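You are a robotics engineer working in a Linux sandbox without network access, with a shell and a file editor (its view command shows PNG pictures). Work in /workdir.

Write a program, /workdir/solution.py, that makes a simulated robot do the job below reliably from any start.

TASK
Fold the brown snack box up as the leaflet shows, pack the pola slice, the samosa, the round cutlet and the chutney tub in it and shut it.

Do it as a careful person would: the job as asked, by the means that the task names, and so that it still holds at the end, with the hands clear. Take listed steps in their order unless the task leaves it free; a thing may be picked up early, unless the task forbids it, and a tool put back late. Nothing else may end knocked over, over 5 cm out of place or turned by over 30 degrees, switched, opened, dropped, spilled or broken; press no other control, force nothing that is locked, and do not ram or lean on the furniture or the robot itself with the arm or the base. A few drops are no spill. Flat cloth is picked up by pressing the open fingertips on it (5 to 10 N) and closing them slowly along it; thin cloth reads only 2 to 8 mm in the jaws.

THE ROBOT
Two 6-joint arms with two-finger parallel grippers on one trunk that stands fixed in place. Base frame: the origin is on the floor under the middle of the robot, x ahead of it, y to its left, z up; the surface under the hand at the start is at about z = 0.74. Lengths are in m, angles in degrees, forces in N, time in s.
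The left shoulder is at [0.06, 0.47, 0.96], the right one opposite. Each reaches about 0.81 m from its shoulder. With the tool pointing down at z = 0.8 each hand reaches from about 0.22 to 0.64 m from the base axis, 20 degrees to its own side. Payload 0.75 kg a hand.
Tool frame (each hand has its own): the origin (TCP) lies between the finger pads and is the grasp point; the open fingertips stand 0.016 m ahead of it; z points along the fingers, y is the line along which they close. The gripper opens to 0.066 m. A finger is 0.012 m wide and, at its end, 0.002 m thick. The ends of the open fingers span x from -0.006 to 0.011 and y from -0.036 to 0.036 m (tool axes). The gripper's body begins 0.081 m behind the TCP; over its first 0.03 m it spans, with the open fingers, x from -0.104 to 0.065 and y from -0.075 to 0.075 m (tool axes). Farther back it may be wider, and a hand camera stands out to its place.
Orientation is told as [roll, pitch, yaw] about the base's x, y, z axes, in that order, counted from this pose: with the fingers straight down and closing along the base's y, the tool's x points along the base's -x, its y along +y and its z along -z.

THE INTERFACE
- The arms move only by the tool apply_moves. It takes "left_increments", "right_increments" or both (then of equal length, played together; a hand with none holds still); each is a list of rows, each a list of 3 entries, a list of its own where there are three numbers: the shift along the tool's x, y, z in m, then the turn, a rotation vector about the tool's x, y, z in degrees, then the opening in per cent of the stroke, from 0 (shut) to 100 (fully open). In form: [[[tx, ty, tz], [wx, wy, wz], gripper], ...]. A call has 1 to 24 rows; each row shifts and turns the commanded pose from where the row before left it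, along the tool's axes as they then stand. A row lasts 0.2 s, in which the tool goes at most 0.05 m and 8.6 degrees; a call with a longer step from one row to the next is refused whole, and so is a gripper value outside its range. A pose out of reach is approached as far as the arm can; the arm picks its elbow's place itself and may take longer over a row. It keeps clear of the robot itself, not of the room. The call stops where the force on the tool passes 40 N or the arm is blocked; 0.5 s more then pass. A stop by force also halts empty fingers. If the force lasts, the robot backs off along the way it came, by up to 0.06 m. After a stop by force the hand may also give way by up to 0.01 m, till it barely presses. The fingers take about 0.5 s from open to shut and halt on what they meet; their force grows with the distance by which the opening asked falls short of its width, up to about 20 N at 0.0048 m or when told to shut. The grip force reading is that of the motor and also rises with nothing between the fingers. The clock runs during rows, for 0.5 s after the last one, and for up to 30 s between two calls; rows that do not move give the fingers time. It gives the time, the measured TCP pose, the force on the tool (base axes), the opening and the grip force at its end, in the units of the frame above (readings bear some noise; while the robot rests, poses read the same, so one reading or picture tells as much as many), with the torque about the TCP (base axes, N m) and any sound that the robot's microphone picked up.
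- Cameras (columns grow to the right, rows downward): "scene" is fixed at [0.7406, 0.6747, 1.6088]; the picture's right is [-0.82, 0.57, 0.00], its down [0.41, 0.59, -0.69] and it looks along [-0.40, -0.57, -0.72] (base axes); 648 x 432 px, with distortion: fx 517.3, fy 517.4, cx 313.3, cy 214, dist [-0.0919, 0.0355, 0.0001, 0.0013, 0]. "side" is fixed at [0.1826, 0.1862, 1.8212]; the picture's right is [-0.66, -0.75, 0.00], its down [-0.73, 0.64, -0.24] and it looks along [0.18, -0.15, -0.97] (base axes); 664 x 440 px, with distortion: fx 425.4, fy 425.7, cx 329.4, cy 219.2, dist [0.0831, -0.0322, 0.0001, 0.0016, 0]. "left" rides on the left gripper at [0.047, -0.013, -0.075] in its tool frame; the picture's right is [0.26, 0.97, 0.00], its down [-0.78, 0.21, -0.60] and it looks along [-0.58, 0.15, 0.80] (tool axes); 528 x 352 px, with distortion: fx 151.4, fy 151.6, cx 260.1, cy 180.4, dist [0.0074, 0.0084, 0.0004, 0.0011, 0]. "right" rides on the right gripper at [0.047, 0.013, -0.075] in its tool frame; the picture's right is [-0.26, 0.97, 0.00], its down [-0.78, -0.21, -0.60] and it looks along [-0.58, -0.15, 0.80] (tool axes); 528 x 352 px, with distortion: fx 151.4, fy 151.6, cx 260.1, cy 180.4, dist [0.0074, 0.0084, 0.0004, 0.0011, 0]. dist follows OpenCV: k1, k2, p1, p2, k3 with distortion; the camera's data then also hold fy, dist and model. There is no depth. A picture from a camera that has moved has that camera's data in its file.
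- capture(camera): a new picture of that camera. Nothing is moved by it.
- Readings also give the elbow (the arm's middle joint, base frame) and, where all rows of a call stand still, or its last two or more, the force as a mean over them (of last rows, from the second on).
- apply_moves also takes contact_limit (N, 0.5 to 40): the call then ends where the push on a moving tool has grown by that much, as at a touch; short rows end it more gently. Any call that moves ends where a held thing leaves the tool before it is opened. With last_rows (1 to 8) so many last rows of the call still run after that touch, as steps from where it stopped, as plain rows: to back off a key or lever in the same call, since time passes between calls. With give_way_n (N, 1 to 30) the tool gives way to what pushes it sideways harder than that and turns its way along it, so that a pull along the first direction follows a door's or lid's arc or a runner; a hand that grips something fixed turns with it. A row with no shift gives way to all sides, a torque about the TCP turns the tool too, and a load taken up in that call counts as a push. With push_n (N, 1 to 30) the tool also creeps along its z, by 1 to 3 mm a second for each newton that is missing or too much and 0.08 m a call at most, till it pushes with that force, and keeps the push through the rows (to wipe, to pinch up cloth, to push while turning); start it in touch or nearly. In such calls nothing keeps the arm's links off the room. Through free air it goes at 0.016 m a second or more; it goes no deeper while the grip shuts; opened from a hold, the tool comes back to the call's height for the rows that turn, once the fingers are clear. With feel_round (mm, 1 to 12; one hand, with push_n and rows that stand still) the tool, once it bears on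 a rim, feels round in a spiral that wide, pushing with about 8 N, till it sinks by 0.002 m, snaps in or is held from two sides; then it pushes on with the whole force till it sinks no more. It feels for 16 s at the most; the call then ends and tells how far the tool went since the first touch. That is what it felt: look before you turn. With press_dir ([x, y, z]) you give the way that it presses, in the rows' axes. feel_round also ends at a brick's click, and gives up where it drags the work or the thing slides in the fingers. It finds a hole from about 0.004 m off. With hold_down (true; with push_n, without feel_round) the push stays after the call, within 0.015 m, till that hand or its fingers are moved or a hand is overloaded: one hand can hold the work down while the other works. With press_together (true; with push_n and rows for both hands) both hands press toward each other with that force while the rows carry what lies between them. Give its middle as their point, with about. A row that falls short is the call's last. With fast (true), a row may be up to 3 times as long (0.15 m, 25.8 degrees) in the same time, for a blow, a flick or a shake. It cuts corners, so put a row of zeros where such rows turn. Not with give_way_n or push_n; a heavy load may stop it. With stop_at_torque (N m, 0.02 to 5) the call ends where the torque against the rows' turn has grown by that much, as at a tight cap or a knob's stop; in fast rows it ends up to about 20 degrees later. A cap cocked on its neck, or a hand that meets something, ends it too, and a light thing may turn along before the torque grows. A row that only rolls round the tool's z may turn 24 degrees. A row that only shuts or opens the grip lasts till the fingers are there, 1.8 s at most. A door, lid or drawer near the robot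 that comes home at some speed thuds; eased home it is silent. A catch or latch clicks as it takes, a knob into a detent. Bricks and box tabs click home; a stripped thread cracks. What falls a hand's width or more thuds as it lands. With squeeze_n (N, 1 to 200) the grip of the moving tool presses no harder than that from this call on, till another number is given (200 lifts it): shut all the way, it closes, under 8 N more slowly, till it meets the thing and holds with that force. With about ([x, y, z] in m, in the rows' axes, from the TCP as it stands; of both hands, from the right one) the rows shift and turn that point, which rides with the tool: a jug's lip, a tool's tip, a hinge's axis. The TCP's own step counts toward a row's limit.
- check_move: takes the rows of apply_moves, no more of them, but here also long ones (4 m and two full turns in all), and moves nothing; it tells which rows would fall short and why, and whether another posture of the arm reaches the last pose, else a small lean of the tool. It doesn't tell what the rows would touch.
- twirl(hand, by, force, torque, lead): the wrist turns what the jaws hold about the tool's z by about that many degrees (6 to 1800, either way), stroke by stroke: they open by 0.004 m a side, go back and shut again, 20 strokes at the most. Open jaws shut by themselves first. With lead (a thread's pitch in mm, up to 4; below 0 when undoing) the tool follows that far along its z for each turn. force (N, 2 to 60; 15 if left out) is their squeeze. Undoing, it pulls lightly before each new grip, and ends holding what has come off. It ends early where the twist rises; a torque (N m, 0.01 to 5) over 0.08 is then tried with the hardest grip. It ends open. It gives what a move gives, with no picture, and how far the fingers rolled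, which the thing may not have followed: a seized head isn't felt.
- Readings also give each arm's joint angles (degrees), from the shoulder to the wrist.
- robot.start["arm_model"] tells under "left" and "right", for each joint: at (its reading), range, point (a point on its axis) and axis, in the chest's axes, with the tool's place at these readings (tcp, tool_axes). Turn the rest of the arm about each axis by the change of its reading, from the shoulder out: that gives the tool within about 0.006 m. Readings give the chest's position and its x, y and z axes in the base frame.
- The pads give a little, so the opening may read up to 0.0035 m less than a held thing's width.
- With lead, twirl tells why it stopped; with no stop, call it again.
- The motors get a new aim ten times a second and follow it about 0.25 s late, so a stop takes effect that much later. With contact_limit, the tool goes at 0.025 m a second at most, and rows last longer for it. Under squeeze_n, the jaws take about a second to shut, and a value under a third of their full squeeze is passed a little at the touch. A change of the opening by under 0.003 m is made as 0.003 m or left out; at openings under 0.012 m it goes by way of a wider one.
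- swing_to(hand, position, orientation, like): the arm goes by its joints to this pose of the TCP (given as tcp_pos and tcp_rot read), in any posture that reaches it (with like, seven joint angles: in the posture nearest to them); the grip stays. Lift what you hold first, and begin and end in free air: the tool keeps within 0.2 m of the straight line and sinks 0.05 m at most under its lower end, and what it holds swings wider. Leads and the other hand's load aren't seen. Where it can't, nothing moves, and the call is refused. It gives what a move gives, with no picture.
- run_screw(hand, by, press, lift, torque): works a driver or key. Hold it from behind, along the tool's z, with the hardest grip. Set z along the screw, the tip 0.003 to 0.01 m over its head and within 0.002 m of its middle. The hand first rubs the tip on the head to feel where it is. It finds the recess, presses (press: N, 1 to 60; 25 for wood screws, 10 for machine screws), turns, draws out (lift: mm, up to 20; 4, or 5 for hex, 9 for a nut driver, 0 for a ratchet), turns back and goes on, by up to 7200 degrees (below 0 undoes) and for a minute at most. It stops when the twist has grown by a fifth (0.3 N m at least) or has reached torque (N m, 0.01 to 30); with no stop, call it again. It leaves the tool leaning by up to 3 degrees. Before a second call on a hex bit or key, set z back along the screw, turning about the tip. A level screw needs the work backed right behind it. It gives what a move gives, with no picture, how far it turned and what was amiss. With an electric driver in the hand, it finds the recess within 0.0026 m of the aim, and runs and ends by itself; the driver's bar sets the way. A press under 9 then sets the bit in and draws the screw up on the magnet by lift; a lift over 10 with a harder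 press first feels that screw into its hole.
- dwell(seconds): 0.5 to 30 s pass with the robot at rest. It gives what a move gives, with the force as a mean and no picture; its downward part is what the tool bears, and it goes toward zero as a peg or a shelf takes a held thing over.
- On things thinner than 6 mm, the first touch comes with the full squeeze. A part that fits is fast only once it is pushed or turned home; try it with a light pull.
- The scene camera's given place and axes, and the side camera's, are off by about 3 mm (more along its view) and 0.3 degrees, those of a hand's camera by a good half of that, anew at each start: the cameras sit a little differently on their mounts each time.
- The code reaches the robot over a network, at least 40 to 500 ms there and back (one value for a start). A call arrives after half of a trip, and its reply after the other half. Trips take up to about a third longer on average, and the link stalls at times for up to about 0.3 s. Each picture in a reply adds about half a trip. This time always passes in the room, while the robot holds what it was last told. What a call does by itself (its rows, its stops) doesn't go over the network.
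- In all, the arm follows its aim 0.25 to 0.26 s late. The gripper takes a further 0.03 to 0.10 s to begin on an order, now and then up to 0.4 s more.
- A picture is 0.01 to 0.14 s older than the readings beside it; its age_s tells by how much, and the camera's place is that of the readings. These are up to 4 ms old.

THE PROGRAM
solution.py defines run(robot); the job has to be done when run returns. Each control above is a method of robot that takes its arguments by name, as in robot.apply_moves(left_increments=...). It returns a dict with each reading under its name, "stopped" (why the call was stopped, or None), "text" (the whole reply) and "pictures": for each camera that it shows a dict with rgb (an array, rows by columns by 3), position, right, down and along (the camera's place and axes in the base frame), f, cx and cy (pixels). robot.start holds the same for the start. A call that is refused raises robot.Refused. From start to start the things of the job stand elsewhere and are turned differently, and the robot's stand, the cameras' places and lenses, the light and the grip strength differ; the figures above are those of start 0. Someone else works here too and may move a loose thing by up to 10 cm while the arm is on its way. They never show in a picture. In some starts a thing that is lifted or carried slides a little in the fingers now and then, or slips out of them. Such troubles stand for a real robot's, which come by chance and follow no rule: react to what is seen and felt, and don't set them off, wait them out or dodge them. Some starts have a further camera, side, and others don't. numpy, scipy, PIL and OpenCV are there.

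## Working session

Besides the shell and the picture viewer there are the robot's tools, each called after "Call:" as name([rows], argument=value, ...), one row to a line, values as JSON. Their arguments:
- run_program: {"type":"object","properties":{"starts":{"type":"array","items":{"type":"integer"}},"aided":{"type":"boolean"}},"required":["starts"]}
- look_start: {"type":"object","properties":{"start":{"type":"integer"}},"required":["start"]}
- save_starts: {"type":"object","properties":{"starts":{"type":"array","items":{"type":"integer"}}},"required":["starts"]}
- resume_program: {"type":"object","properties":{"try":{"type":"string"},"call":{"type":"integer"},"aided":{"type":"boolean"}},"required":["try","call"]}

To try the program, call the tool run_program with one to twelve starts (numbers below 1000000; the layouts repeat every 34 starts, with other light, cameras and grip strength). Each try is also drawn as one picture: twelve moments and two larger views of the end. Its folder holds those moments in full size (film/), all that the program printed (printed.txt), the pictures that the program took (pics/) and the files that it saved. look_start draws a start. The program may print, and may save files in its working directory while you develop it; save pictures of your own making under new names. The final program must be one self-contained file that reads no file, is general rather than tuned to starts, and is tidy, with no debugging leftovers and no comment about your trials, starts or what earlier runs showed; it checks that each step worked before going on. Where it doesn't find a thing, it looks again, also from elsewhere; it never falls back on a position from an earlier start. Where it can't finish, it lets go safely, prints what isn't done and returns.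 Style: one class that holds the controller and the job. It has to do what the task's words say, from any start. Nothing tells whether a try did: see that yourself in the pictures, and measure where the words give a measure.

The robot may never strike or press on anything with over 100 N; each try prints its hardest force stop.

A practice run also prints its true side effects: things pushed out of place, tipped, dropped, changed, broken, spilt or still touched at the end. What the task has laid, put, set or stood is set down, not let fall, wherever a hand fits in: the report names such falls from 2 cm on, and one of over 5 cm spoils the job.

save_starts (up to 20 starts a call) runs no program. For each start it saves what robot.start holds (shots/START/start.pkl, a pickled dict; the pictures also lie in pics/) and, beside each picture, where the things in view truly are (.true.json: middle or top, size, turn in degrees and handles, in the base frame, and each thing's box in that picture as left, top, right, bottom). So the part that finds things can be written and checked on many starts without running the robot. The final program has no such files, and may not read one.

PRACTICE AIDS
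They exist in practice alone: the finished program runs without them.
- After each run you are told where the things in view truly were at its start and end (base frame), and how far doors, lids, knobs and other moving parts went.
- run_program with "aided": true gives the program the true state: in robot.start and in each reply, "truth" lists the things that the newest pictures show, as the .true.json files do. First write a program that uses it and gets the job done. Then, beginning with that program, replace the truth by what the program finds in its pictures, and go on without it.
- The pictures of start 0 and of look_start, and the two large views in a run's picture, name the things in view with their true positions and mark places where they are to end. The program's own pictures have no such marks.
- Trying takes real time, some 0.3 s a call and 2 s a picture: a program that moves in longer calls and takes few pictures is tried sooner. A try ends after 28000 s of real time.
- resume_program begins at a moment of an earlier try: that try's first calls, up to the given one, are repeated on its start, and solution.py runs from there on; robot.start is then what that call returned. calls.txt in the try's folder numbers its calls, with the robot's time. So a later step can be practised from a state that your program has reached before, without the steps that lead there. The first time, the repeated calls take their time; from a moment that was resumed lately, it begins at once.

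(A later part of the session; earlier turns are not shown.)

```bash
cd /workdir; cat src/e_fold.py; cat src/h_job.py
```

```text
    # ------------------------------------------------------------ folding flaps that lie on the table

    def bearing(self, hand):
        """How hard the tool reads to press down."""
        return self.reading[hand + '_wrist_force'][2]

    def flap_way(self, name):
        """The place along a crease, the style and the most tilt with which the left hand can rock its flap, or None."""
        back = -np.sign(PANELS[name]['axis'][1]) * (-1 if 'side' in name else 0)
        for most in (42, 37, 32):
            for along in dict.fromkeys((0.0, 0.035 * back, 0.07 * back)):
                crease = crease_frame(self.box, name, along)
                style = crease.hinge[0] > self.table_edge - 0.003 and self.style('left', lambda flip, lean: [
                    tip_at(in_plane(crease, out, up), jaws_across(crease, tilt, flip, lean))
                    for out, up, tilt in ((crease.length - 0.029, 0.06, -3), (crease.length - 0.029, 0, -3),
                                          (0.012, 0.015, most), (-0.003, 0, most))],
                    (0, 10, -10) if along != 0.07 * back else (0, 10, -10, 20, -20, 30, -30))
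                if style:
                    return along, style, most
        return None

    def fold_flap(self, name, goal, least, stage):
        """Rock a flap up and curl it over to the goal, until it stays at the least angle."""
        for count in range(12):
            if count == 0 or self.flap_way(name) is None or (stage == 'blank' and self.box[name] >= 60):
                stage = 'sides' if stage == 'blank' and self.box[name] >= 60 else stage
                self.place_box(stage)
            way = self.flap_way(name)
            if way is None:
                raise Failure(f'the {name} is out of reach')
            crease = crease_frame(self.box, name, way[0])
            out = max(crease.length * np.cos(np.radians(crease.angle)) - 0.029, -0.012)
            self.approach('left', tip_at(in_plane(crease, out, 0.066), jaws_across(crease, 0, *way[1])))
            angle = self.box[name]
            if angle < least:
                self.may_be(name, max(angle - 6, 0), min(angle + 75, 105))
                if angle < 29:
                    self.rock(name, *way, goal, (0, 0.4, -0.3)[count % 3])
                elif self.curl(name, way[0], goal):
                    goal = min(goal + 5, 172)
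                self.look('left')
            if self.box[name] >= least:
                return
        raise Failure(f'the {name} does not stay up')

    def unhook(self, pose, tilt, width):
        """Open the jaws about the fingertip that stands on the card, and lift them off."""
        self.follow('left', [dict(pose(tilt + t * (20 - tilt), width + t * (STROKE - width), 12),
                                  opening=width + t * (STROKE - width)) for t in np.linspace(0, 1, 9)[1:]], squeeze_n=200)
        p, _ = self.aimed('left')
        self.follow('left', [dict(load=np.zeros(6)), dict(p=p + 0.01 * Z), dict(p=p + 0.055 * Z)], speed=0.08)
        self.trace('left', 'off')

    def rock(self, name, along, style, most, goal, nudge):
        """With one finger pressing at the crease, shut the other on the flap's edge and rock both inward.

        A low flap follows by friction, for which the outer finger must reach down to the table and the arm
        pushes inward as well; a higher one slides into the jaws."""
        hand, (flip, lean), crease = 'left', style, crease_frame(self.box, name, along)
        edge = (in_plane(crease, crease.length, -CARD / 2, crease.angle) - crease.hinge) @ crease.out
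        press, push, inset, least = (27, 8, 0.004, edge - 0.012) if crease.angle < 12 else (22, 0, 0.002, 0)
        level = nudge - np.degrees(0.0028 / (edge + inset)) if crease.angle < 4 else -3

        def pose(tilt, opening, force, push=0.0, inset=inset, outward=0.008):
            point = in_plane(crease, -inset, CARD / 2)
            return pressing(tip_at(point, jaws_across(crease, tilt, flip, lean), -flip * opening / 2),
                            point + outward * crease.out, -force * Z - push * crease.out)

        wide = min(STROKE, edge + inset + 0.01)
        start = pose(level, wide, 0, 0, inset + 0.005)
        self.follow(hand, [dict(start, p=start['p'] + 0.006 * Z, opening=wide)], speed=0.08)
        self.settle(hand)
        self.follow(hand, [start, dict(pose(level, wide, 7, 0, inset + 0.005, 0.02), rows=2), dict(opening=edge + inset, rows=3),
                           dict(load=pose(level, edge, press - 7)['load'], rows=3)], speed=0.03)
        self.trace(hand, f'touch {along} {style} {most} {level:.1f}')
        self.give_in(hand)
        force = min(press, press + 27 - self.bearing(hand))
        self.follow(hand, [dict(pose(level, edge + inset, force), rows=2), dict(opening=least, rows=4 if push else 6),
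                           dict(load=pose(level, edge, force, push)['load'], rows=2)], squeeze_n=8 if push else 15)
        self.trace(hand, f'pinch {np.degrees(np.arcsin(flip * self.pose(hand)[1][2, 1])):.1f}')
        most, width = min(most, goal - 25), self.reading[hand + '_opening'] + 0.002
        self.follow(hand, [dict(rows=1)] + [pose(tilt, width, force - max(tilt - 15, 0) / 7, push)
                                            for tilt in np.linspace(level, most, 10)[1:]] + [dict(rows=3)], squeeze_n=15)
        self.trace(hand, 'rock')
        self.unhook(pose, most, self.reading[hand + '_opening'] + 0.002)

    def curl(self, name, along, goal):
        """With one finger standing well inside a raised flap, lift and push it over with the other.

        Returns whether the jaws could get as far as the goal from the flap's present angle."""
        hand, crease = 'left', crease_frame(self.box, name, along)

        def pose(flip, lean, tilt, opening, force=0.0, grip=0.0):
            return dict(pressing(tip_at(point, jaws_across(crease, tilt, flip, lean), -flip * opening / 2), point,
                                 -force * Z), opening=opening - grip)

        for most in (33, 28, 23, 18):
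            inset, way = curl_plan(crease.length, crease.angle, most, goal)
            point = in_plane(crease, -inset, CARD / 2)
            style = self.style(hand, lambda *style: [pose(*style, way[0, 1], STROKE), pose(*style, *way[len(way) // 2, 1:]),
                                                     pose(*style, *way[-1, 1:])])
            if style:
                break
        else:
            raise Failure(f'the {name} is out of reach')
        start = pose(*style, way[0, 1], STROKE)
        self.travel(hand, start['p'] + 0.006 * Z, start['R'], STROKE, 0.08)
        self.settle(hand)
        self.follow(hand, [start, dict(pose(*style, way[0, 1], STROKE, 16), rows=3)], speed=0.03)
        force = 23 + np.clip(19 - self.bearing(hand), -10, 8)
        self.trace(hand, f'anchor {inset * 1000:.0f} {style} {most} {force:.0f}')
        self.follow(hand, [dict(pose(*style, way[0, 1], STROKE, force), rows=2)])
        for part in np.array_split(way, min(4, len(way))):
            self.follow(hand, [pose(*style, tilt, width, force, np.interp(fold, [50, 90], [0.004, 0.0025]))
                               for fold, tilt, width in part], rate=25, squeeze_n=11 if part[-1, 0] < 75 else 16)
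            force += 0.8 * ((20 if part[-1, 0] < 105 else 16) - self.bearing(hand))
            self.trace(hand, f'curl {I(part[-1] * [1, 1, 1000])} {force:.0f}')
        self.follow(hand, [dict(rows=14)])
        self.unhook(lambda *where: pose(*style, *where), *way[-1, 1:])
        return way[-1, 0] > goal - 1

    # ------------------------------------------------------------ ears and front wall

    def turn_ear(self, name, goal):
        """Take an ear by its faces and turn it about its upright crease to this angle and back."""
        hand, side = 'left', PANELS[name]['parent']

        def grip(fold, flip, lean, depth=0.0, force=0.0):
            crease = crease_frame(dict(self.box, **{side: 87}) if self.box[name] < 45 else self.box, name)
            down = -crease.axis * np.sign(crease.axis[2])
            across = turn(crease.axis, fold) @ crease.up
            along = turn(across, lean) @ down
            R = np.array([np.cross(flip * across, along), flip * across, along]).T
            return pressing(tip_at(in_plane(crease, 0.045, 0, fold) + depth * down, R), crease.hinge, force * down)

        style = self.style(hand, lambda *style: [grip(fold, *style) for fold in np.linspace(self.box[name], goal, 5)],
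                           (0, 6, -6, 12, -12))
        if style is None:
            raise Failure(f'the {name} is out of reach')
        self.may_be(name, self.box[name] - 21, self.box[name] + 9)
        self.approach(hand, grip(self.box[name], *style, -0.045), 0.04)
        angle = self.box[name]
        self.may_be(name, angle - 6, 111)
        self.follow(hand, [grip(angle, *style, -0.035), grip(angle, *style), dict(opening=0, rows=4)], speed=0.08,
                    squeeze_n=200)
        self.trace(hand, f'grip {style}')
        if self.reading[hand + '_opening'] > 0.001:
            self.follow(hand, [grip(fold, *style, 0, 4) for fold in np.linspace(angle, goal, 2 + int((goal - angle) / 8))]
                        + [dict(rows=15)], rate=45)
            self.trace(hand, f'ear {goal:.0f}')
            self.follow(hand, [grip(fold, *style, 0, 4) for fold in np.linspace(goal, goal * 0.6, 7)[1:]], rate=45)
        self.let_go(hand, 0.03, 0.05)
        self.follow(hand, [dict(opening=STROKE, rows=3)])
        self.look(hand)

    def hold_down(self, hand, y, force):
        """Press on the base with both fingers, leaning away from the other hand, and stay there."""
        def pose(flip, lean, up=0.0):
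            return tip_at(self.at(0, y, CARD + up), jaws_across(crease_frame(self.box, 'near side'), 0, flip, lean))

        style = next(style for style in ((1, 32), (1, -32), (-1, 32), (-1, -32))
                     if pose(*style)['R'][2, 0] > 0 and (pose(*style)['R'][1, 2] < 0) == (hand == 'left'))
        self.approach(hand, pose(*style, 0.07), 0.04)
        self.follow(hand, [pose(*style, 0.01)], speed=0.1)
        self.follow(hand, [pose(*style), dict(pressing(pose(*style), self.at(0, y, CARD), -force * Z), rows=3)], speed=0.04)
        self.trace(hand, 'hold')

    def lift_off(self, hand):
        p, R = self.aimed(hand)
        self.follow(hand, [dict(load=np.zeros(6), rows=2), dict(p=p - 0.03 * R[:, 2]), dict(p=p - 0.09 * R[:, 2])],
                    speed=0.1)

    def lift_front(self):
        """Lift the front wall by the edge of its flange with one fingertip."""
        def stroke(wall, flip, lean, force=0.0, off=0.0, up=0.0):
            crease, inner = crease_frame(self.box, 'front'), self.box['inner'] + 3.4 * force
            R, t = panel_frames(dict(self.box, front=wall, top=2.5 * force, inner=inner))['inner']
            down = -turn(crease.axis, max(70, wall + 2.5 * force + inner)) @ crease.out
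            point = (t + R @ [0, -0.2025, -CARD / 2] + np.interp(wall, [30, 72], [reach, 0.022]) * down
                     + off * crease.out + up * Z)
            return dict(pressing(tip_at(point, jaws_across(crease, -20, flip, lean), flip * STROKE / 2), point,
                                 force * turn(crease.axis, 30) @ R[:, 2]), opening=STROKE)

        def way(*style):
            wall = self.box['front']
            return ([stroke(wall, *style, 0, 0.012, up) for up in (0.07, 0.02, 0)]
                    + [stroke(wall, *style), dict(stroke(wall, *style, 1.5), rows=3)]
                    + [stroke(angle, *style, 3.5) for angle in np.linspace(wall, 88, 10)[1:]])

        hand = 'right'
        reach = np.clip(0.0465 * np.sin(np.radians(self.box['front'] + self.box['inner'])) - 0.002, 0.006, 0.014)
        style = self.style(hand, way)
        if style is None:
            raise Failure('the front wall is out of reach')
        self.approach(hand, way(*style)[0])
        stops = way(*style)
        self.may_be('front', 0, 60, 2)
        self.follow(hand, stops[1:3], speed=0.08)
        self.settle(hand)
        self.trace(hand, f'under {style} {reach * 1000:.0f}')
        self.follow(hand, stops[3:] + [dict(rows=10)], speed=0.06)
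        self.trace(hand, 'lifted')
        self.follow(hand, [stroke(70, *style, 1.5), stroke(50, *style), stroke(50, *style, 0, 0.012),
                           stroke(50, *style, 0, 0.012, 0.04)], speed=0.1)
        self.trace(hand, 'off')
        self.look(hand)

    def crease_top(self, depth=0.003, last=(15, 103)):
        """Clamp the flange together with the narrow top of the front wall, and bend the crease below that."""
        def grip(wall, slope, flip, lean, out=0.0, opening=CARD, effort=0.0):
            crease = crease_frame(self.box, 'front')
            hinge, way = in_plane(crease, 0.048, 0, wall), turn(crease.axis, slope) @ crease.out
            pose = tip_at(hinge + out * way, jaws_across(crease, slope - 90, flip, lean), flip * min(opening - CARD, 0.04) / 2)
            bend = effort * 0.27
            force = (np.clip(0.007 * (wall - start), -0.25, 0.25) - bend) / 0.048 * turn(crease.axis, wall) @ crease.up
            return dict(pose, load=pressing(pose, hinge, force)['load'] + np.r_[0, 0, 0, bend * crease.axis], opening=opening)

        hand, start = 'right', self.box['front']
        slope = start + self.box['inner']
        style = self.style(hand, lambda *style: [grip(start, slope, *style, 0.065), grip(start, slope, *style),
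                                                 grip(*last, *style)])
        if style is None:
            raise Failure('the front wall is out of reach')
        self.approach(hand, grip(start, slope, *style, 0.065, STROKE))
        self.unsure['front'] = [dict(front=wall, top=top, inner=15) for wall in range(15, 61, 3) for top in range(0, 61, 6)]
        self.follow(hand, [grip(start, slope, *style, -depth, STROKE)], speed=0.08)
        self.settle(hand)
        self.trace(hand, f'around {style}')
        self.follow(hand, [grip(start, slope, *style, -depth, opening) for opening in np.linspace(0.043, CARD, 7)]
                    + [dict(opening=0, rows=3)], squeeze_n=200)
        self.trace(hand, 'clamp')
        for part in np.array_split(np.linspace(0, 1, 13)[1:], 6):
            self.follow(hand, [dict(grip(start + t * t * (last[0] - start), slope + t * (last[1] - slope), *style,
                                         -depth * (1 - t), CARD, min(1, 5 * t)), opening=0) for t in part], speed=0.05)
            self.trace(hand, f'lower {part[-1]:.2f}')
        self.follow(hand, [dict(rows=12)])
        self.trace(hand, 'dwell')
        self.follow(hand, [dict(grip(40, 100, *style), opening=0)], speed=0.05)
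        self.let_go(hand, STROKE, 0.065)
        self.trace(hand, 'off')
        self.look(hand)

    def roll_front(self):
        """Push the front wall up and its flange over the ears with one finger, pinch both and click them home."""
        def rolled(wall, total, flip, lean, force=0.0, off=0.0):
            """The inner fingertip on the flange, folded this far from the wall, and the outer one behind the wall."""
            crease = crease_frame(self.box, 'front')
            top = np.interp(total, [55, 115, 180], [42, 72, 79])
            R, t = panel_frames(dict(self.box, front=wall, top=top, inner=total - top))['inner']
            inner = t + R @ [0, -0.188, -CARD / 2 - off]
            height = min(0.03, (inner - crease.hinge)[2])
            span = in_plane(crease, height, -CARD / 2 - np.interp(total, [95, 125], [0.009, 0]), wall) - inner
            tilt, opening = np.degrees(np.arctan2(span[2], span @ crease.out)), np.linalg.norm(span)
            if wall < 86:
                tilt, opening = -27, 0.05
            pose = tip_at(inner, jaws_across(crease, tilt, flip, lean), -flip * opening / 2)
            lever = np.interp(total, [125, 150], [0.03, 0.045])
            prop = max(0, 0.28 - np.cross(inner - crease.hinge, force * R[:, 2]) @ crease.axis) / lever * (total > 112)
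            load = (pressing(pose, inner, force * R[:, 2])['load']
                    + pressing(pose, in_plane(crease, 0, lever), -prop * crease.out)['load'])
            return dict(pose, load=load, opening=opening - 0.0002 * force * (total > 112), rows=2)

        def way(*style):
            wall, bent = self.box['front'], self.box['top'] + self.box['inner']
            first, level = rolled(wall, bent, *style, 0, 0.012), max(bent + 12, 92)
            return ([dict(first, p=first['p'] + 0.045 * Z), first]
                    + [rolled(wall + t * (88 - wall), bent + t * (level - bent), *style, 7 * t) for t in np.linspace(0, 1, 7)]
                    + [rolled(89, total, *style, 9) for total in np.linspace(level, 178, 10)[1:]])

        hand = 'right'
        style = self.style(hand, way)
        if style is None:
            raise Failure('the front wall is out of reach')
        self.approach(hand, way(*style)[0], 0.05)
        stops, clicks = way(*style), self.clicks
        self.unsure['front'] = [dict(front=wall, top=44, inner=inner) for wall in range(20, 90, 4)
                                for inner in range(12, 81, 8)] + [LOCKED]
        self.follow(hand, stops[1:2], speed=0.08)
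        self.settle(hand)
        for stop in stops[2:]:
            self.follow(hand, [stop], speed=0.05)
            self.trace(hand, f'roll {stop["opening"] * 1000:.0f}')
        self.follow(hand, [dict(opening=0, rows=6)], squeeze_n=14)
        self.trace(hand, 'shut')
        for force in (12, 20, 27, 33, 39):
            if self.clicks > clicks or self.bearing(hand) > 30 or self.reading[hand + '_opening'] > 0.014:
                break
            self.follow(hand, [dict(load=np.r_[-force * Z, 0, 0, 0], rows=4)])
            self.trace(hand, f'drag {force}')
        self.follow(hand, [dict(load=np.zeros(6), rows=2)])
        self.let_go(hand, 0.03 if self.clicks > clicks else STROKE, 0.075)
        self.trace(hand, 'off')
        if self.clicks > clicks:
            self.box.update(LOCKED)
        self.look(hand)
    # ------------------------------------------------------------ the steps

    def raise_sides(self):
        for name, stage in (('far side', 'blank'), ('near side', 'sides')):
            if self.box[name] < 82:
                self.fold_flap(name, 164, 82, stage)

    def turn_ears(self):
        for name, goal, least in (('far front ear', 154, 78), ('near front ear', 154, 78),
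                                  ('far back ear', 163, 83), ('near back ear', 163, 83)):
            if self.box[name] < least:
                self.place_box('sides')
                self.turn_ear(name, goal)
            if self.box[name] < least:
                raise Failure(f'the {name} does not stay in')

    def crease_flange(self):
        self.fold_flap('inner', 112, 12, 'sides')

    def close_front(self):
        if self.box['front'] < 84:
            self.place_box('front')
            self.hold_down('left', 0.04, 25)
            if self.box['front'] < 22:
                self.lift_front()
            if self.box['front'] >= 22:
                self.roll_front()
            self.lift_off('left')
        if self.box['front'] < 84:
            raise Failure('the front wall is not locked')

    def fold_lid_flaps(self):
        for name, goal, least in (('near wing', 160, 88), ('far wing', 160, 88), ('tuck', 98, 47)):
            if self.box[name] < least:
                self.fold_flap(name, goal, least, 'lid')

    def raise_back(self):
        if self.box['back'] < 20:
            self.place_box('lid')
            self.hold_down('right', -0.01, 18)
            self.raise_lid()
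        if self.box['back'] < 20:
            raise Failure('the back wall does not stay up')

    def shut_lid(self):
        if self.box['back'] + self.box['lid'] < 175:
            self.push_lid()
            self.tuck_in()
            self.park('left')
            self.view_from('right', self.at(0, -0.06, 0), 0.2)
            self.look('right', *self.fixed)
        if self.box['back'] + self.box['lid'] < 175:
            raise Failure('the lid does not stay shut')

    def recover(self):
        """After a mishap, clear the hands and see how things stand."""
        self.withdraw()
        if self.room is not None:
            self.view_from('left', self.at(0, 0, 0), 0.2)
            self.look('left', *self.fixed)

    def steps(self):
        return ([('finding the blank', self.survey), ('raising the sides', self.raise_sides),
                 ('turning the ears in', self.turn_ears), ('creasing the front wall', self.crease_flange),
                 ('locking the front wall', self.close_front), ('folding the lid\'s flaps', self.fold_lid_flaps),
                 ('raising the back wall', self.raise_back)]
                + [(f'packing the {name}', functools.partial(self.pack, name)) for name in FOODS]
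                + [('shutting the lid', self.shut_lid)])

    def attempt(self, step, tries=5):
        """Do a step, again after each mishap; returns the last trouble, or None once it has worked."""
        trouble = None
        for _ in range(tries):
            try:
                if trouble:
                    self.recover()
                step()
                return None
            except (Failure, self.robot.Refused) as failure:
                trouble = failure
                self.trace('left', f'TROUBLE {failure}')
                if not isinstance(failure, Failure):
                    self.drop_commands()
        return trouble

    def work(self):
        steps = self.steps()
        while steps and (trouble := self.attempt(steps[0][1])) is None:
            steps.pop(0)
        self.withdraw()
        if steps:
            print(f'Stopped because {trouble}. Not done: {", ".join(what for what, _ in steps)}.')
        else:
            print('The box is folded, packed and shut.')


def run(robot):
    BoxPacker(robot).work()
```

```bash
cd /workdir; cat src/d_control.py
```

```text
# ---------------------------------------------------------------- the job

OTHER = dict(left='right', right='left')
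PARKED = dict(left=np.array([0.3, 0.6, 1.0]), right=np.array([0.3, -0.45, 1.0]))
SET = 0.575             # the share of a fold that a crease keeps
LOCKED = dict({name: 89.6 for name in CREASES if 'side' in name or 'front' in name}, top=78.5, inner=100.5)
LID_FOLDS = ([dict(back=back, lid=-2) for back in range(20, 50, 3)] + [dict(back=87, lid=lid) for lid in range(45, 94, 3)]
             + [dict(back=back, lid=lid) for back in range(40, 85, 5) for lid in range(5, 65, 5)])
SPOTS = [(0.039, 0.041), (0.028, 0.03), (-0.041, 0.041), (0.041, -0.04), (-0.04, -0.04), (-0.05, 0.03), (0.03, -0.05),
         (-0.05, -0.05), (0, 0.045), (0.045, 0), (0, -0.045), (-0.045, 0), (0, 0)]

# For each stage: the least x of the box's middle, how far that must be from the table's edge, the range of its
# y, and points of the box with the hand that works there and how far from its shoulder they may be.
STAGES = {
    'blank': (0.35, 0.05, (0.0, 0.24), [('left', 0.0965, 0, 0.55)]),
    'sides': (0.4, 0.105, (0.0, 0.28), [('left', 0.0965, -0.145, 0.575)]),
    'front': (0.365, 0.06, (0.0, 0.2), [('right', 0, -0.1, 0.56), ('left', 0, 0.04, 0.58)]),
    'lid': (0.387, 0.1, (0.05, 0.2), [('left', 0.11, 0.25, 0.54), ('right', 0, -0.01, 0.66)]),
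    'packing': (0.375, 0.06, (0.02, 0.2), [('right', 0.04, 0.04, 0.665), ('left', 0, 0.02, 0.6)]),
}


class Failure(Exception):
    """A step that could not be done."""


class BoxPacker:
    PARTS = dict(left=slice(BOX_SIZE, BOX_SIZE + 18), right=slice(BOX_SIZE + 18, BOX_SIZE + 36),
                 scene=slice(BOX_SIZE + 36, BOX_SIZE + 42), side=slice(BOX_SIZE + 42, BOX_SIZE + 48))

    def __init__(self, robot):
        self.robot = robot
        self.arms = {hand: make_arm(robot.start, hand) for hand in HANDS}
        self.fixed = {name: np.zeros(6) for name in ('scene', 'side') if name in robot.start['pictures']}
        self.doubt = np.diag(np.r_[np.zeros(BOX_SIZE), ARM_DOUBT, ARM_DOUBT, ([0.004] * 3 + [0.005] * 3) * 2] ** 2)
        self.box = self.table_edge = self.room = None
        self.unsure = {}            # crease -> the folds that it may have by now
        self.packed = {}            # food -> its outline in the box's frame
        self.clicks = 0
        self.note(robot.start)
        for arm in self.arms.values():
            arm.aim = arm.q

    # ------------------------------------------------------------ moving

    def note(self, reply):
        self.reading = reply
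        self.clicks += sum(line.count('click') for line in reply['text'].splitlines() if line.startswith('heard'))
        for hand, arm in self.arms.items():
            arm.q, _ = inverse(arm, np.array(reply[hand + '_tcp_pos']), from_rpy(reply[hand + '_tcp_rot']),
                               np.radians(reply[hand + '_joint angles'])[JOINTS])

    def pose(self, hand):
        """Where the tool is."""
        return true_pose(self.arms[hand], self.arms[hand].q)

    def aimed(self, hand):
        """Where the tool was last sent."""
        return true_pose(self.arms[hand], self.arms[hand].aim)

    def sync(self, hand):
        """Make the robot's commanded pose known again; the hand must be in free air."""
        arm = self.arms[hand]
        p, R, _, _ = forward(arm, arm.q - give(arm, arm.q, np.zeros(6)))
        angles = Rotation.from_matrix(R @ DOWN).as_euler('xyz', degrees=True)
        self.note(self.robot.swing_to(hand=hand, position=p.tolist(), orientation=angles.tolist(),
                                      like=self.reading[hand + '_joint angles']))
        arm.command, arm.aim, arm.heading, arm.trim, arm.load = (p, R), arm.q, np.zeros(6), np.zeros(6), np.zeros(6)
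        arm.adrift = False

    def rows_to(self, hand, q, opening, load):
        """Rows that bring the joints to q, with their friction and their give made up for."""
        arm = self.arms[hand]
        arm.heading = np.clip(arm.heading + (q - arm.aim) / np.radians(0.06), -1, 1)
        arm.aim, arm.opening, arm.load = q, opening, load
        p, R, _, _ = forward(arm, q - give(arm, q, load) + LAG * arm.heading + arm.trim)
        here, facing = arm.command
        twist = rotvec(facing.T @ R)
        count = int(max(np.linalg.norm(p - here) / 0.048, np.degrees(np.linalg.norm(twist)) / 8.4)) + 1
        arm.command = p, R
        return [[((facing @ spin(twist * i / count)).T @ (p - here) / count).tolist(),
                 np.degrees(twist / count).tolist(), float(np.clip(100 * opening / STROKE, 0, 100))]
                for i in range(count)]

    def play(self, hand, rows, **options):
        for first in range(0, len(rows), 24):
            self.note(self.robot.apply_moves(**{hand + '_increments': rows[first:first + 24]}, **options))
            if self.reading['stopped'] or 'out of reach' in self.reading['text']:
                self.drop_commands()
                raise Failure(f'the {hand} arm was stopped')

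    def drop_commands(self):
        """After a stop the robot goes on from where the tools are."""
        for hand, arm in self.arms.items():
            arm.command, arm.adrift, arm.opening = forward(arm, arm.q)[:2], True, self.reading[hand + '_opening']
            arm.aim, arm.heading, arm.trim, arm.load = arm.q, np.zeros(6), np.zeros(6), np.zeros(6)

    def path_rows(self, hand, stops, speed=0.15, rate=35):
        """Rows along straight lines through stops: dicts of p, R, opening and load, each kept if left out."""
        arm, rows = self.arms[hand], []
        before = dict(vars(arm))
        for stop in stops:
            (here, facing), load = self.aimed(hand), arm.load
            p, R = stop.get('p', here), stop.get('R', facing)
            twist = rotvec(R @ facing.T)
            count = int(max(np.linalg.norm(p - here) / speed, np.degrees(np.linalg.norm(twist)) / rate) / 0.2) + 1
            count = max(count, stop.get('rows', 1))
            for t in np.arange(1, count + 1) / count:
                q, miss = joints_for(arm, here + t * (p - here), spin(t * twist) @ facing, arm.aim)
                if miss > 0.004:
                    vars(arm).update(before)
                    raise Failure(f'the {hand} arm cannot reach {np.round(p, 3)}')
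                rows += self.rows_to(hand, q, stop.get('opening', arm.opening),
                                     load + t * (stop.get('load', load) - load))
        return rows

    def follow(self, hand, stops, speed=0.15, rate=35, **options):
        self.play(hand, self.path_rows(hand, stops, speed, rate), **options)

    def headroom(self, p, least):
        """The height at which a tool over p is clear of the card and of all else that lies on the table."""
        if self.box is None:
            return TABLE + least
        card = card_points(self.box)
        off = np.maximum(np.linalg.norm(card[:, :2] - p[:2], axis=1) - 0.08, 0)
        return max(TABLE + least, (card[:, 2] - off).max() + 0.033)

    def above(self, hand, p, R, least):
        """The point over p that has headroom, drawn toward the shoulder as far as the reach demands."""
        arm = self.arms[hand]
        high = np.r_[p[:2], max(p[2], self.headroom(p, least))]
        for _ in range(12):
            if high[0] < 0.3 or posture(arm, high, R, 12) is not None:
                break
            high = high + 0.005 * unit((arm.points[1] - high) * [1, 1, 0])
        return high

    def travel(self, hand, p, R, opening=None, least=0.085, level=False):
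        """Go to a pose by the joints, over the top of everything; level keeps a load flat."""
        arm = self.arms[hand]
        goal = posture(arm, self.above(hand, p, R, least), R, 8)
        if goal is None:
            raise Failure(f'the {hand} arm cannot reach {np.round(p, 3)}')
        if not self.arms[OTHER[hand]].load.any() and abs(p[1]) < 0.4:
            self.park(OTHER[hand])
        here, facing = self.aimed(hand)
        rows = self.path_rows(hand, [dict(p=self.above(hand, here, facing, least), load=np.zeros(6))])
        if arm.adrift:
            self.play(hand, rows)
            self.sync(hand)
            rows = []
        start = arm.aim
        count = int(np.degrees(abs(goal - start) / [4.5, 5, 6, 7, 7, 8]).max()) + 1
        for t in np.arange(1, count + 1) / count:
            q = start + t * (goal - start)
            point, axes = true_pose(arm, q)
            point[2] = max(point[2], self.headroom(point, least))
            upright = spin(np.cross(axes @ unit(facing[2] + t * (R[2] - facing[2])), Z)) @ axes
            for wish in [upright] * level + [axes]:
                raised, miss = joints_for(arm, point, wish, q)
                if miss < 0.01:
                    q = raised
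                    break
            rows += self.rows_to(hand, q, arm.opening if opening is None else opening, np.zeros(6))
        self.play(hand, rows)
        if np.linalg.norm(self.aimed(hand)[0] - p) > 0.001:
            self.follow(hand, [dict(p=p, R=R)])

    def park(self, hand):
        """Take a hand out of the other one's way and out of the cameras' sight of the box."""
        if np.linalg.norm(self.pose(hand)[0] - PARKED[hand]) > 0.03:
            self.travel(hand, PARKED[hand], DOWN, STROKE, 0.12)

    def settle(self, hand, within=0.0012, tries=4):
        """In free air, work off what the joints still miss of their aim."""
        arm = self.arms[hand]
        for _ in range(tries):
            miss = arm.aim - arm.q
            if np.linalg.norm(self.pose(hand)[0] - self.aimed(hand)[0]) < within and abs(miss).max() < 0.008:
                break
            off = abs(miss) > np.radians(0.06)
            onward = off & (miss * arm.heading > 0)
            arm.trim = arm.trim + miss * np.where(onward, 1, 0.3 * off)
            arm.heading = np.where(off & ~onward, np.sign(miss), arm.heading)
            self.play(hand, self.rows_to(hand, arm.aim, arm.opening, arm.load))

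    def give_in(self, hand):
        """In touch, accept the tool's place as it is, so that only the load asked for acts on it."""
        arm = self.arms[hand]
        off = np.r_[self.pose(hand)[0] - self.aimed(hand)[0], 0, 0, 0]
        arm.trim = arm.trim + np.linalg.solve(forward(arm, arm.q)[2], off)

    def style(self, hand, poses, leans=(0, 10, -10, 20, -20, 30, -30)):
        """The way round and the lean in which the arm goes most easily through poses(flip, lean), or None."""
        arm, costs = self.arms[hand], {}
        for lean in leans:
            if costs and abs(lean) > min(costs.values()):
                break
            for flip in (1, -1):
                path = poses(flip, lean)
                joints = track(arm, path)
                if joints is not None:
                    q = np.degrees(joints)
                    low = min((pose['p'] + HAND @ pose['R'].T)[:, 2].min() for pose in path) - TABLE
                    costs[flip, lean] = (abs(lean) + 2 * max(0, 35 - q[:, 2].min()) + 2 * max(0, 22 - abs(q[:, 4]).min())
                                         + 500 * max(0, 0.04 - low) + 0.03 * abs(q[0, 5] - np.degrees(arm.aim[5]))
                                         + 0.02 * abs(q[:, 5]).max())
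        return min(costs, key=costs.get, default=None)

    def let_go(self, hand, opening, rise=0.03):
        """Ease the grip, stop pressing, open the jaws and draw back along the fingers."""
        eased = min(opening, max(self.reading[hand + '_opening'] + 0.005, 0.012))
        p, R = self.aimed(hand)
        self.follow(hand, [dict(opening=eased, rows=3), dict(load=np.zeros(6)), dict(p=p - 0.004 * R[:, 2]),
                           dict(opening=opening, rows=2), dict(p=p - rise * R[:, 2])], speed=0.08, squeeze_n=200)

    def withdraw(self):
        """Let go of whatever the hands hold or press, and park them."""
        for hand in HANDS:
            for _ in range(3):
                try:
                    if np.linalg.norm(self.pose(hand)[0] - PARKED[hand]) > 0.03:
                        self.let_go(hand, min(STROKE, self.reading[hand + '_opening'] + 0.012), 0.025)
                        self.arms[hand].laden = False
                        self.park(hand)
                    break
                except (Failure, self.robot.Refused):
                    self.drop_commands()

    # ------------------------------------------------------------ looking

    def view(self, camera, picture=None):
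        """A picture from where its camera is believed to be, and how that place follows from the errors."""
        picture = picture or self.robot.capture(camera=camera)['pictures'][camera]
        follows = np.zeros((6, len(self.doubt)))
        if camera in self.fixed:
            view = make_view(picture)
            follows[:, self.PARTS[camera]] = np.eye(6)
            return dict(moved_view(view, view['position'], self.fixed[camera]), follows=follows)
        arm = self.arms[camera]
        view = make_view(picture, arm.mount, self.reading[camera + '_opening'], arm.laden)
        q, _ = inverse(arm, *view['tool'], arm.q)
        p, R = true_pose(arm, q)
        lever = R @ (arm.mount[0] + arm.error[12:15])
        stand, mount = np.eye(6), np.kron(np.eye(2), R)
        stand[:3, 3:], mount[:3, 3:] = -cross_matrix(p - arm.points[1]), cross_matrix(lever) @ R
        follows[:, self.PARTS[camera]] = np.hstack([forward(arm, q + arm.error[:6])[2], stand, mount])
        return dict(view, position=p + lever, axes=arm.mount[1] @ (R @ spin(arm.error[15:])).T, tool=(p, R),
                    follows=follows)

    def fit(self, views, box, shift, twist, reaches, unsure=()):
        """One fit of the box, from a guess that may be off by shift (m) and twist (degrees)."""
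        creases = [(4 if name in self.unsure else 1.2) * (abs(box[name]) > 0.5 and name not in unsure) for name in CREASES]
        loose = np.r_[shift, shift, 0, 0, 0, np.radians([twist] + creases), np.zeros(len(self.doubt) - BOX_SIZE)]
        doubt = self.doubt + np.diag(loose ** 2)
        follows = np.vstack([np.eye(BOX_SIZE, len(doubt))] + [view['follows'] for view in views])
        jitter = np.concatenate([[1e-6] * BOX_SIZE] + [[0.0002] * 3 + [0.0003] * 3 if view['tool'] is None
                                                       else [0.0007] * 3 + [0.003] * 3 for view in views])
        prior = follows @ doubt @ follows.T + np.diag(jitter ** 2)
        state, posterior, support = fit_box(box, views, prior, reaches, unsure)
        gain = np.linalg.solve(prior, follows @ doubt).T
        change = gain @ state
        found, visible = np.sum(list(support.values()), 0)
        seen = [moved_view(view, pivot(view), motion) for view, motion in zip(views, state[BOX_SIZE:].reshape(-1, 6))]
        return SimpleNamespace(box=moved_box(box, change), change=change, support=support, views=seen, found=found,
                               doubt=doubt - gain @ (prior - posterior) @ gain.T, share=found / max(visible, 60))

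    def accept(self, fit):
        self.box, self.doubt = fit.box, (fit.doubt + fit.doubt.T) / 2
        self.doubt[6:BOX_SIZE] = self.doubt[:, 6:BOX_SIZE] = 0
        for hand, arm in self.arms.items():
            arm.error = arm.error + fit.change[self.PARTS[hand]]
        for name in self.fixed:
            self.fixed[name] = self.fixed[name] + fit.change[self.PARTS[name]]

    def look(self, *cameras, lost=False):
        """Find the box anew and measure the creases that have been worked on; returns how far it had moved."""
        views, before = [self.view(camera) for camera in cameras], self.box
        fit = self.fit(views, before, 0.006, 2, (16, 12, 8, 5, 3, 3), self.unsure)
        if lost or fit.share < 0.6:
            views += [self.view(camera) for camera in self.fixed if camera not in cameras]
            guesses = [before] + [search_box(some, before, before['p'] - 0.15, before['p'] + 0.15,
                                             yaw_of(before['R']) + np.arange(-40, 41, 4))
                                  for some in (views, views[-len(self.fixed):])]
            fit = max((self.fit(views, guess, 0.012, 4, (20, 16, 12, 8, 5, 3, 3), self.unsure) for guess in guesses),
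                      key=lambda fit: fit.share)
        self.check(fit)
        if fit.share < 0.45:
            raise Failure('the box is not to be made out')
        if self.unsure:
            box = dict(fit.box)
            for name in sorted(self.unsure, key=CREASES.index):
                box.update(max(self.unsure[name], key=lambda folds: fold_score(fit.views, dict(box, **folds), name)))
            fit = self.fit(views, box, 0.004, 1.5, (5, 3, 3))
        self.accept(fit)
        self.unsure = {}
        return np.linalg.norm(self.box['p'] - before['p']) + 0.1 * np.linalg.norm(rotvec(self.box['R'] @ before['R'].T))

    def may_be(self, name, low, high, step=3):
        """Have the next look measure a crease between these angles."""
        self.unsure[name] = [{name: angle} for angle in np.arange(low, high + 1, step)]

    def approach(self, hand, pose, opening=STROKE):
        """Hover at a pose and look from there; what was planned holds only if the box is still about where it was."""
        self.travel(hand, pose['p'], pose['R'], opening)
        if self.look(hand) > 0.025:
            raise Failure('the box has moved')

    def view_from(self, hand, point, height, yaw=0, roll=0):
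        """Go over a point to look at it, with the tool leaning and drawn toward the shoulder as far as it must."""
        outward = unit((point - self.arms[hand].points[1]) * [1, 1, 0])
        heading = turn(outward, roll) @ turn(Z, np.degrees(np.arctan2(outward[1], outward[0])) + yaw) @ DOWN
        for lean, short in [(lean, 0) for lean in (0, 10, 20, 30)] + [(35, 0.02 * n) for n in range(12)]:
            R = turn(np.cross(outward, Z), lean) @ heading
            p = point - short * outward - height * R[:, 2]
            p[2] = max(p[2], self.headroom(p, 0.085))
            if posture(self.arms[hand], p, R, 25) is not None:
                break
        self.travel(hand, p, R, STROKE)

    def at(self, *point):
        """A point of the box's frame (m, z from the table) in the base frame."""
        return self.box['p'] + self.box['R'] @ (np.array(point) - CARD / 2 * Z)

    # ------------------------------------------------------------ the work place

    def survey(self):
        """Find the blank, learn from it how the arms truly stand, and map the table."""
        for hand in HANDS:
            self.sync(hand)
            self.park(hand)
        views = [self.view(camera) for camera in self.fixed]
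        self.find_blank(views)
        for hand, middle in (('right', -0.13), ('left', 0.02)):
            for height, yaw, roll in ((0.16, 0, 0), (0.12, -65, 15), (0.12, 60, -15), (0.1, -25, -5)):
                self.view_from(hand, self.at(0, middle, 0), height, yaw, roll)
                picture, doubt = self.robot.capture(camera=hand)['pictures'][hand], self.doubt
                self.accept(self.fit([self.view(hand, picture)], self.box, 0, 0, (25, 25, 25, 16, 16, 12, 8, 5, 3)))
                self.doubt = doubt
                fit = self.fit([self.view(hand, picture)], self.box, 0, 0, (8, 5, 3, 3))
                self.check(fit)
                if fit.share < 0.4:
                    raise Failure('the blank is not to be made out')
                self.accept(fit)
                views += fit.views
        self.table_edge, self.room = map_table(views, self.box)

    def find_blank(self, views):
        for _ in range(2):
            guess = search_box(views, flat_box(0, 0, 0), (0.2, -0.3), (0.75, 0.5), range(-180, 180, 4))
            fit = self.fit(views, guess, 0.01, 3, (8, 8, 5, 3, 3))
            self.check(fit)
            if fit.share > 0.5:
                return self.accept(fit)
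            self.view_from('left', np.array([0.4, 0.15, TABLE]), 0.28)
            views = [self.view(camera) for camera in ('left', *self.fixed)]
        raise Failure('the blank is not to be seen')

    def place_box(self, stage):
        """Slide the box, unless it already lies well, to where the hands reach the points of a stage of the work."""
        nearest, support, span, reaches = STAGES[stage]
        outline = (card_points(self.box)[::4] - self.box['p']) @ self.box['R']
        flat = max(self.box['near side'], self.box['far side']) < 60

        def cost(places, yaw):
            points, R = places[:, None] + outline @ turn(Z, yaw).T, turn(Z, yaw)[:2, :2]
            crowded = 0.02 - self.room(points) - np.minimum(points[..., 2] - TABLE, 0.02) * (points[..., 1] < places[:, 1:2])
            terms = [10 * crowded.max(1), 3 * (nearest - places[:, 0]), 5 * (self.table_edge + support - places[:, 0]),
                     span[0] - places[:, 1], places[:, 1] - span[1]]
            terms += [np.linalg.norm(places[:, :2] + R @ [x, y] - self.arms[hand].points[1, :2], axis=1) - most
                      for hand, x, y, most in reaches]
            return np.maximum(terms, 0).sum(0)

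        for _ in range(4):
            here, yaw = self.box['p'], yaw_of(self.box['R'])
            places = np.array([(x, y, here[2]) for x in np.arange(0.3, 0.56, 0.005) for y in np.arange(-0.06, 0.36, 0.005)])
            costs = cost(places, yaw * flat)
            snug = np.max([cost(places + step, yaw * flat) for step in (0.01 * X, -0.01 * X, 0.012 * Y, -0.012 * Y)], 0)
            best = np.argmin(costs + 0.3 * snug + 0.01 * np.linalg.norm(places - here, axis=1))
            if (flat or abs(yaw) < 7) and cost(here[None], yaw)[0] < costs[best] + (0.06 if flat else 0.015):
                return
            self.trace('left', f'place {stage} {I(places[best][:2] * 1000)} {costs[best]:.3f} now {cost(here[None], yaw)[0]:.3f}')
            (self.drag_blank if flat else self.shift_box)(places[best])

    def drag_blank(self, place):
        """Wipe the flat blank toward a place with the fingertips, which it follows by a little over half."""
        def pose(share, flip, lean, up=0.0, force=0.0):
            point = self.at(0, y, CARD + up) + (share / 0.6 - 1 / 3) * shift
            return pressing(tip_at(point, jaws_across(crease_frame(self.box, 'back'), 0, flip, lean)), point, -force * Z)

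        shift = (place - self.box['p']) * min(1, 0.11 / np.linalg.norm(place - self.box['p']))
        for y in (0.03, 0.12, 0.22):
            style = self.style('left', lambda *style: [pose(0, *style, 0.07), pose(0, *style), pose(1, *style)], (0, 15, -15))
            if style:
                break
        else:
            raise Failure('the blank is out of reach')
        self.approach('left', pose(0, *style, 0.07))
        self.follow('left', [pose(0, *style, 0.008)], speed=0.08)
        self.follow('left', [pose(0, *style), dict(pose(0, *style, force=11), rows=3), pose(1, *style, force=11)], speed=0.05)
        self.lift_off('left')
        self.box['p'] = self.box['p'] + shift
        self.look('left', lost=True)

    def shift_box(self, place):
        """Take a standing wall by its faces and slide the box to another place, square to the table."""
        def grip(share, flip, lean, height=0.022):
            box = dict(self.box, p=self.box['p'] + share * (place - self.box['p']),
                       R=turn(Z, (1 - share) * yaw_of(self.box['R'])))
            crease = crease_frame(box, name, along)
            out = -0.003 if name == 'front' else 0.008 / np.tan(np.radians(box[name]))
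            return tip_at(in_plane(crease, out, height), jaws_across(crease, 0, flip, lean))

        for hand, name, along in (('left', 'near side', 0), ('left', 'far side', 0), ('left', 'far side', -0.06),
                                  ('left', 'near side', 0.06), ('right', 'front', 0), ('right', 'near side', -0.05)):
            style = self.box[name] >= 60 and self.style(hand, lambda *style: [
                grip(0, *style, 0.07), grip(0, *style), grip(0.5, *style), grip(1, *style), grip(1, *style, 0.07)],
                (0, 10, -10, 20, -20))
            if style:
                break
        else:
            raise Failure('no wall of the box is within reach')
        self.approach(hand, grip(0, *style, 0.07), 0.05)
        self.follow(hand, [grip(0, *style, 0.055), grip(0, *style), dict(opening=0, rows=4)], speed=0.08, squeeze_n=12)
        self.trace(hand, f'grip {name} {along} {style}')
        if self.reading[hand + '_opening'] > 0.001:
            self.follow(hand, [grip(share, *style) for share in (0.25, 0.5, 0.75, 1)] + [dict(rows=2)], speed=0.08, rate=15)
            self.box.update(p=place, R=np.eye(3))
        self.let_go(hand, 0.04, 0.05)
        self.look(hand)
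```

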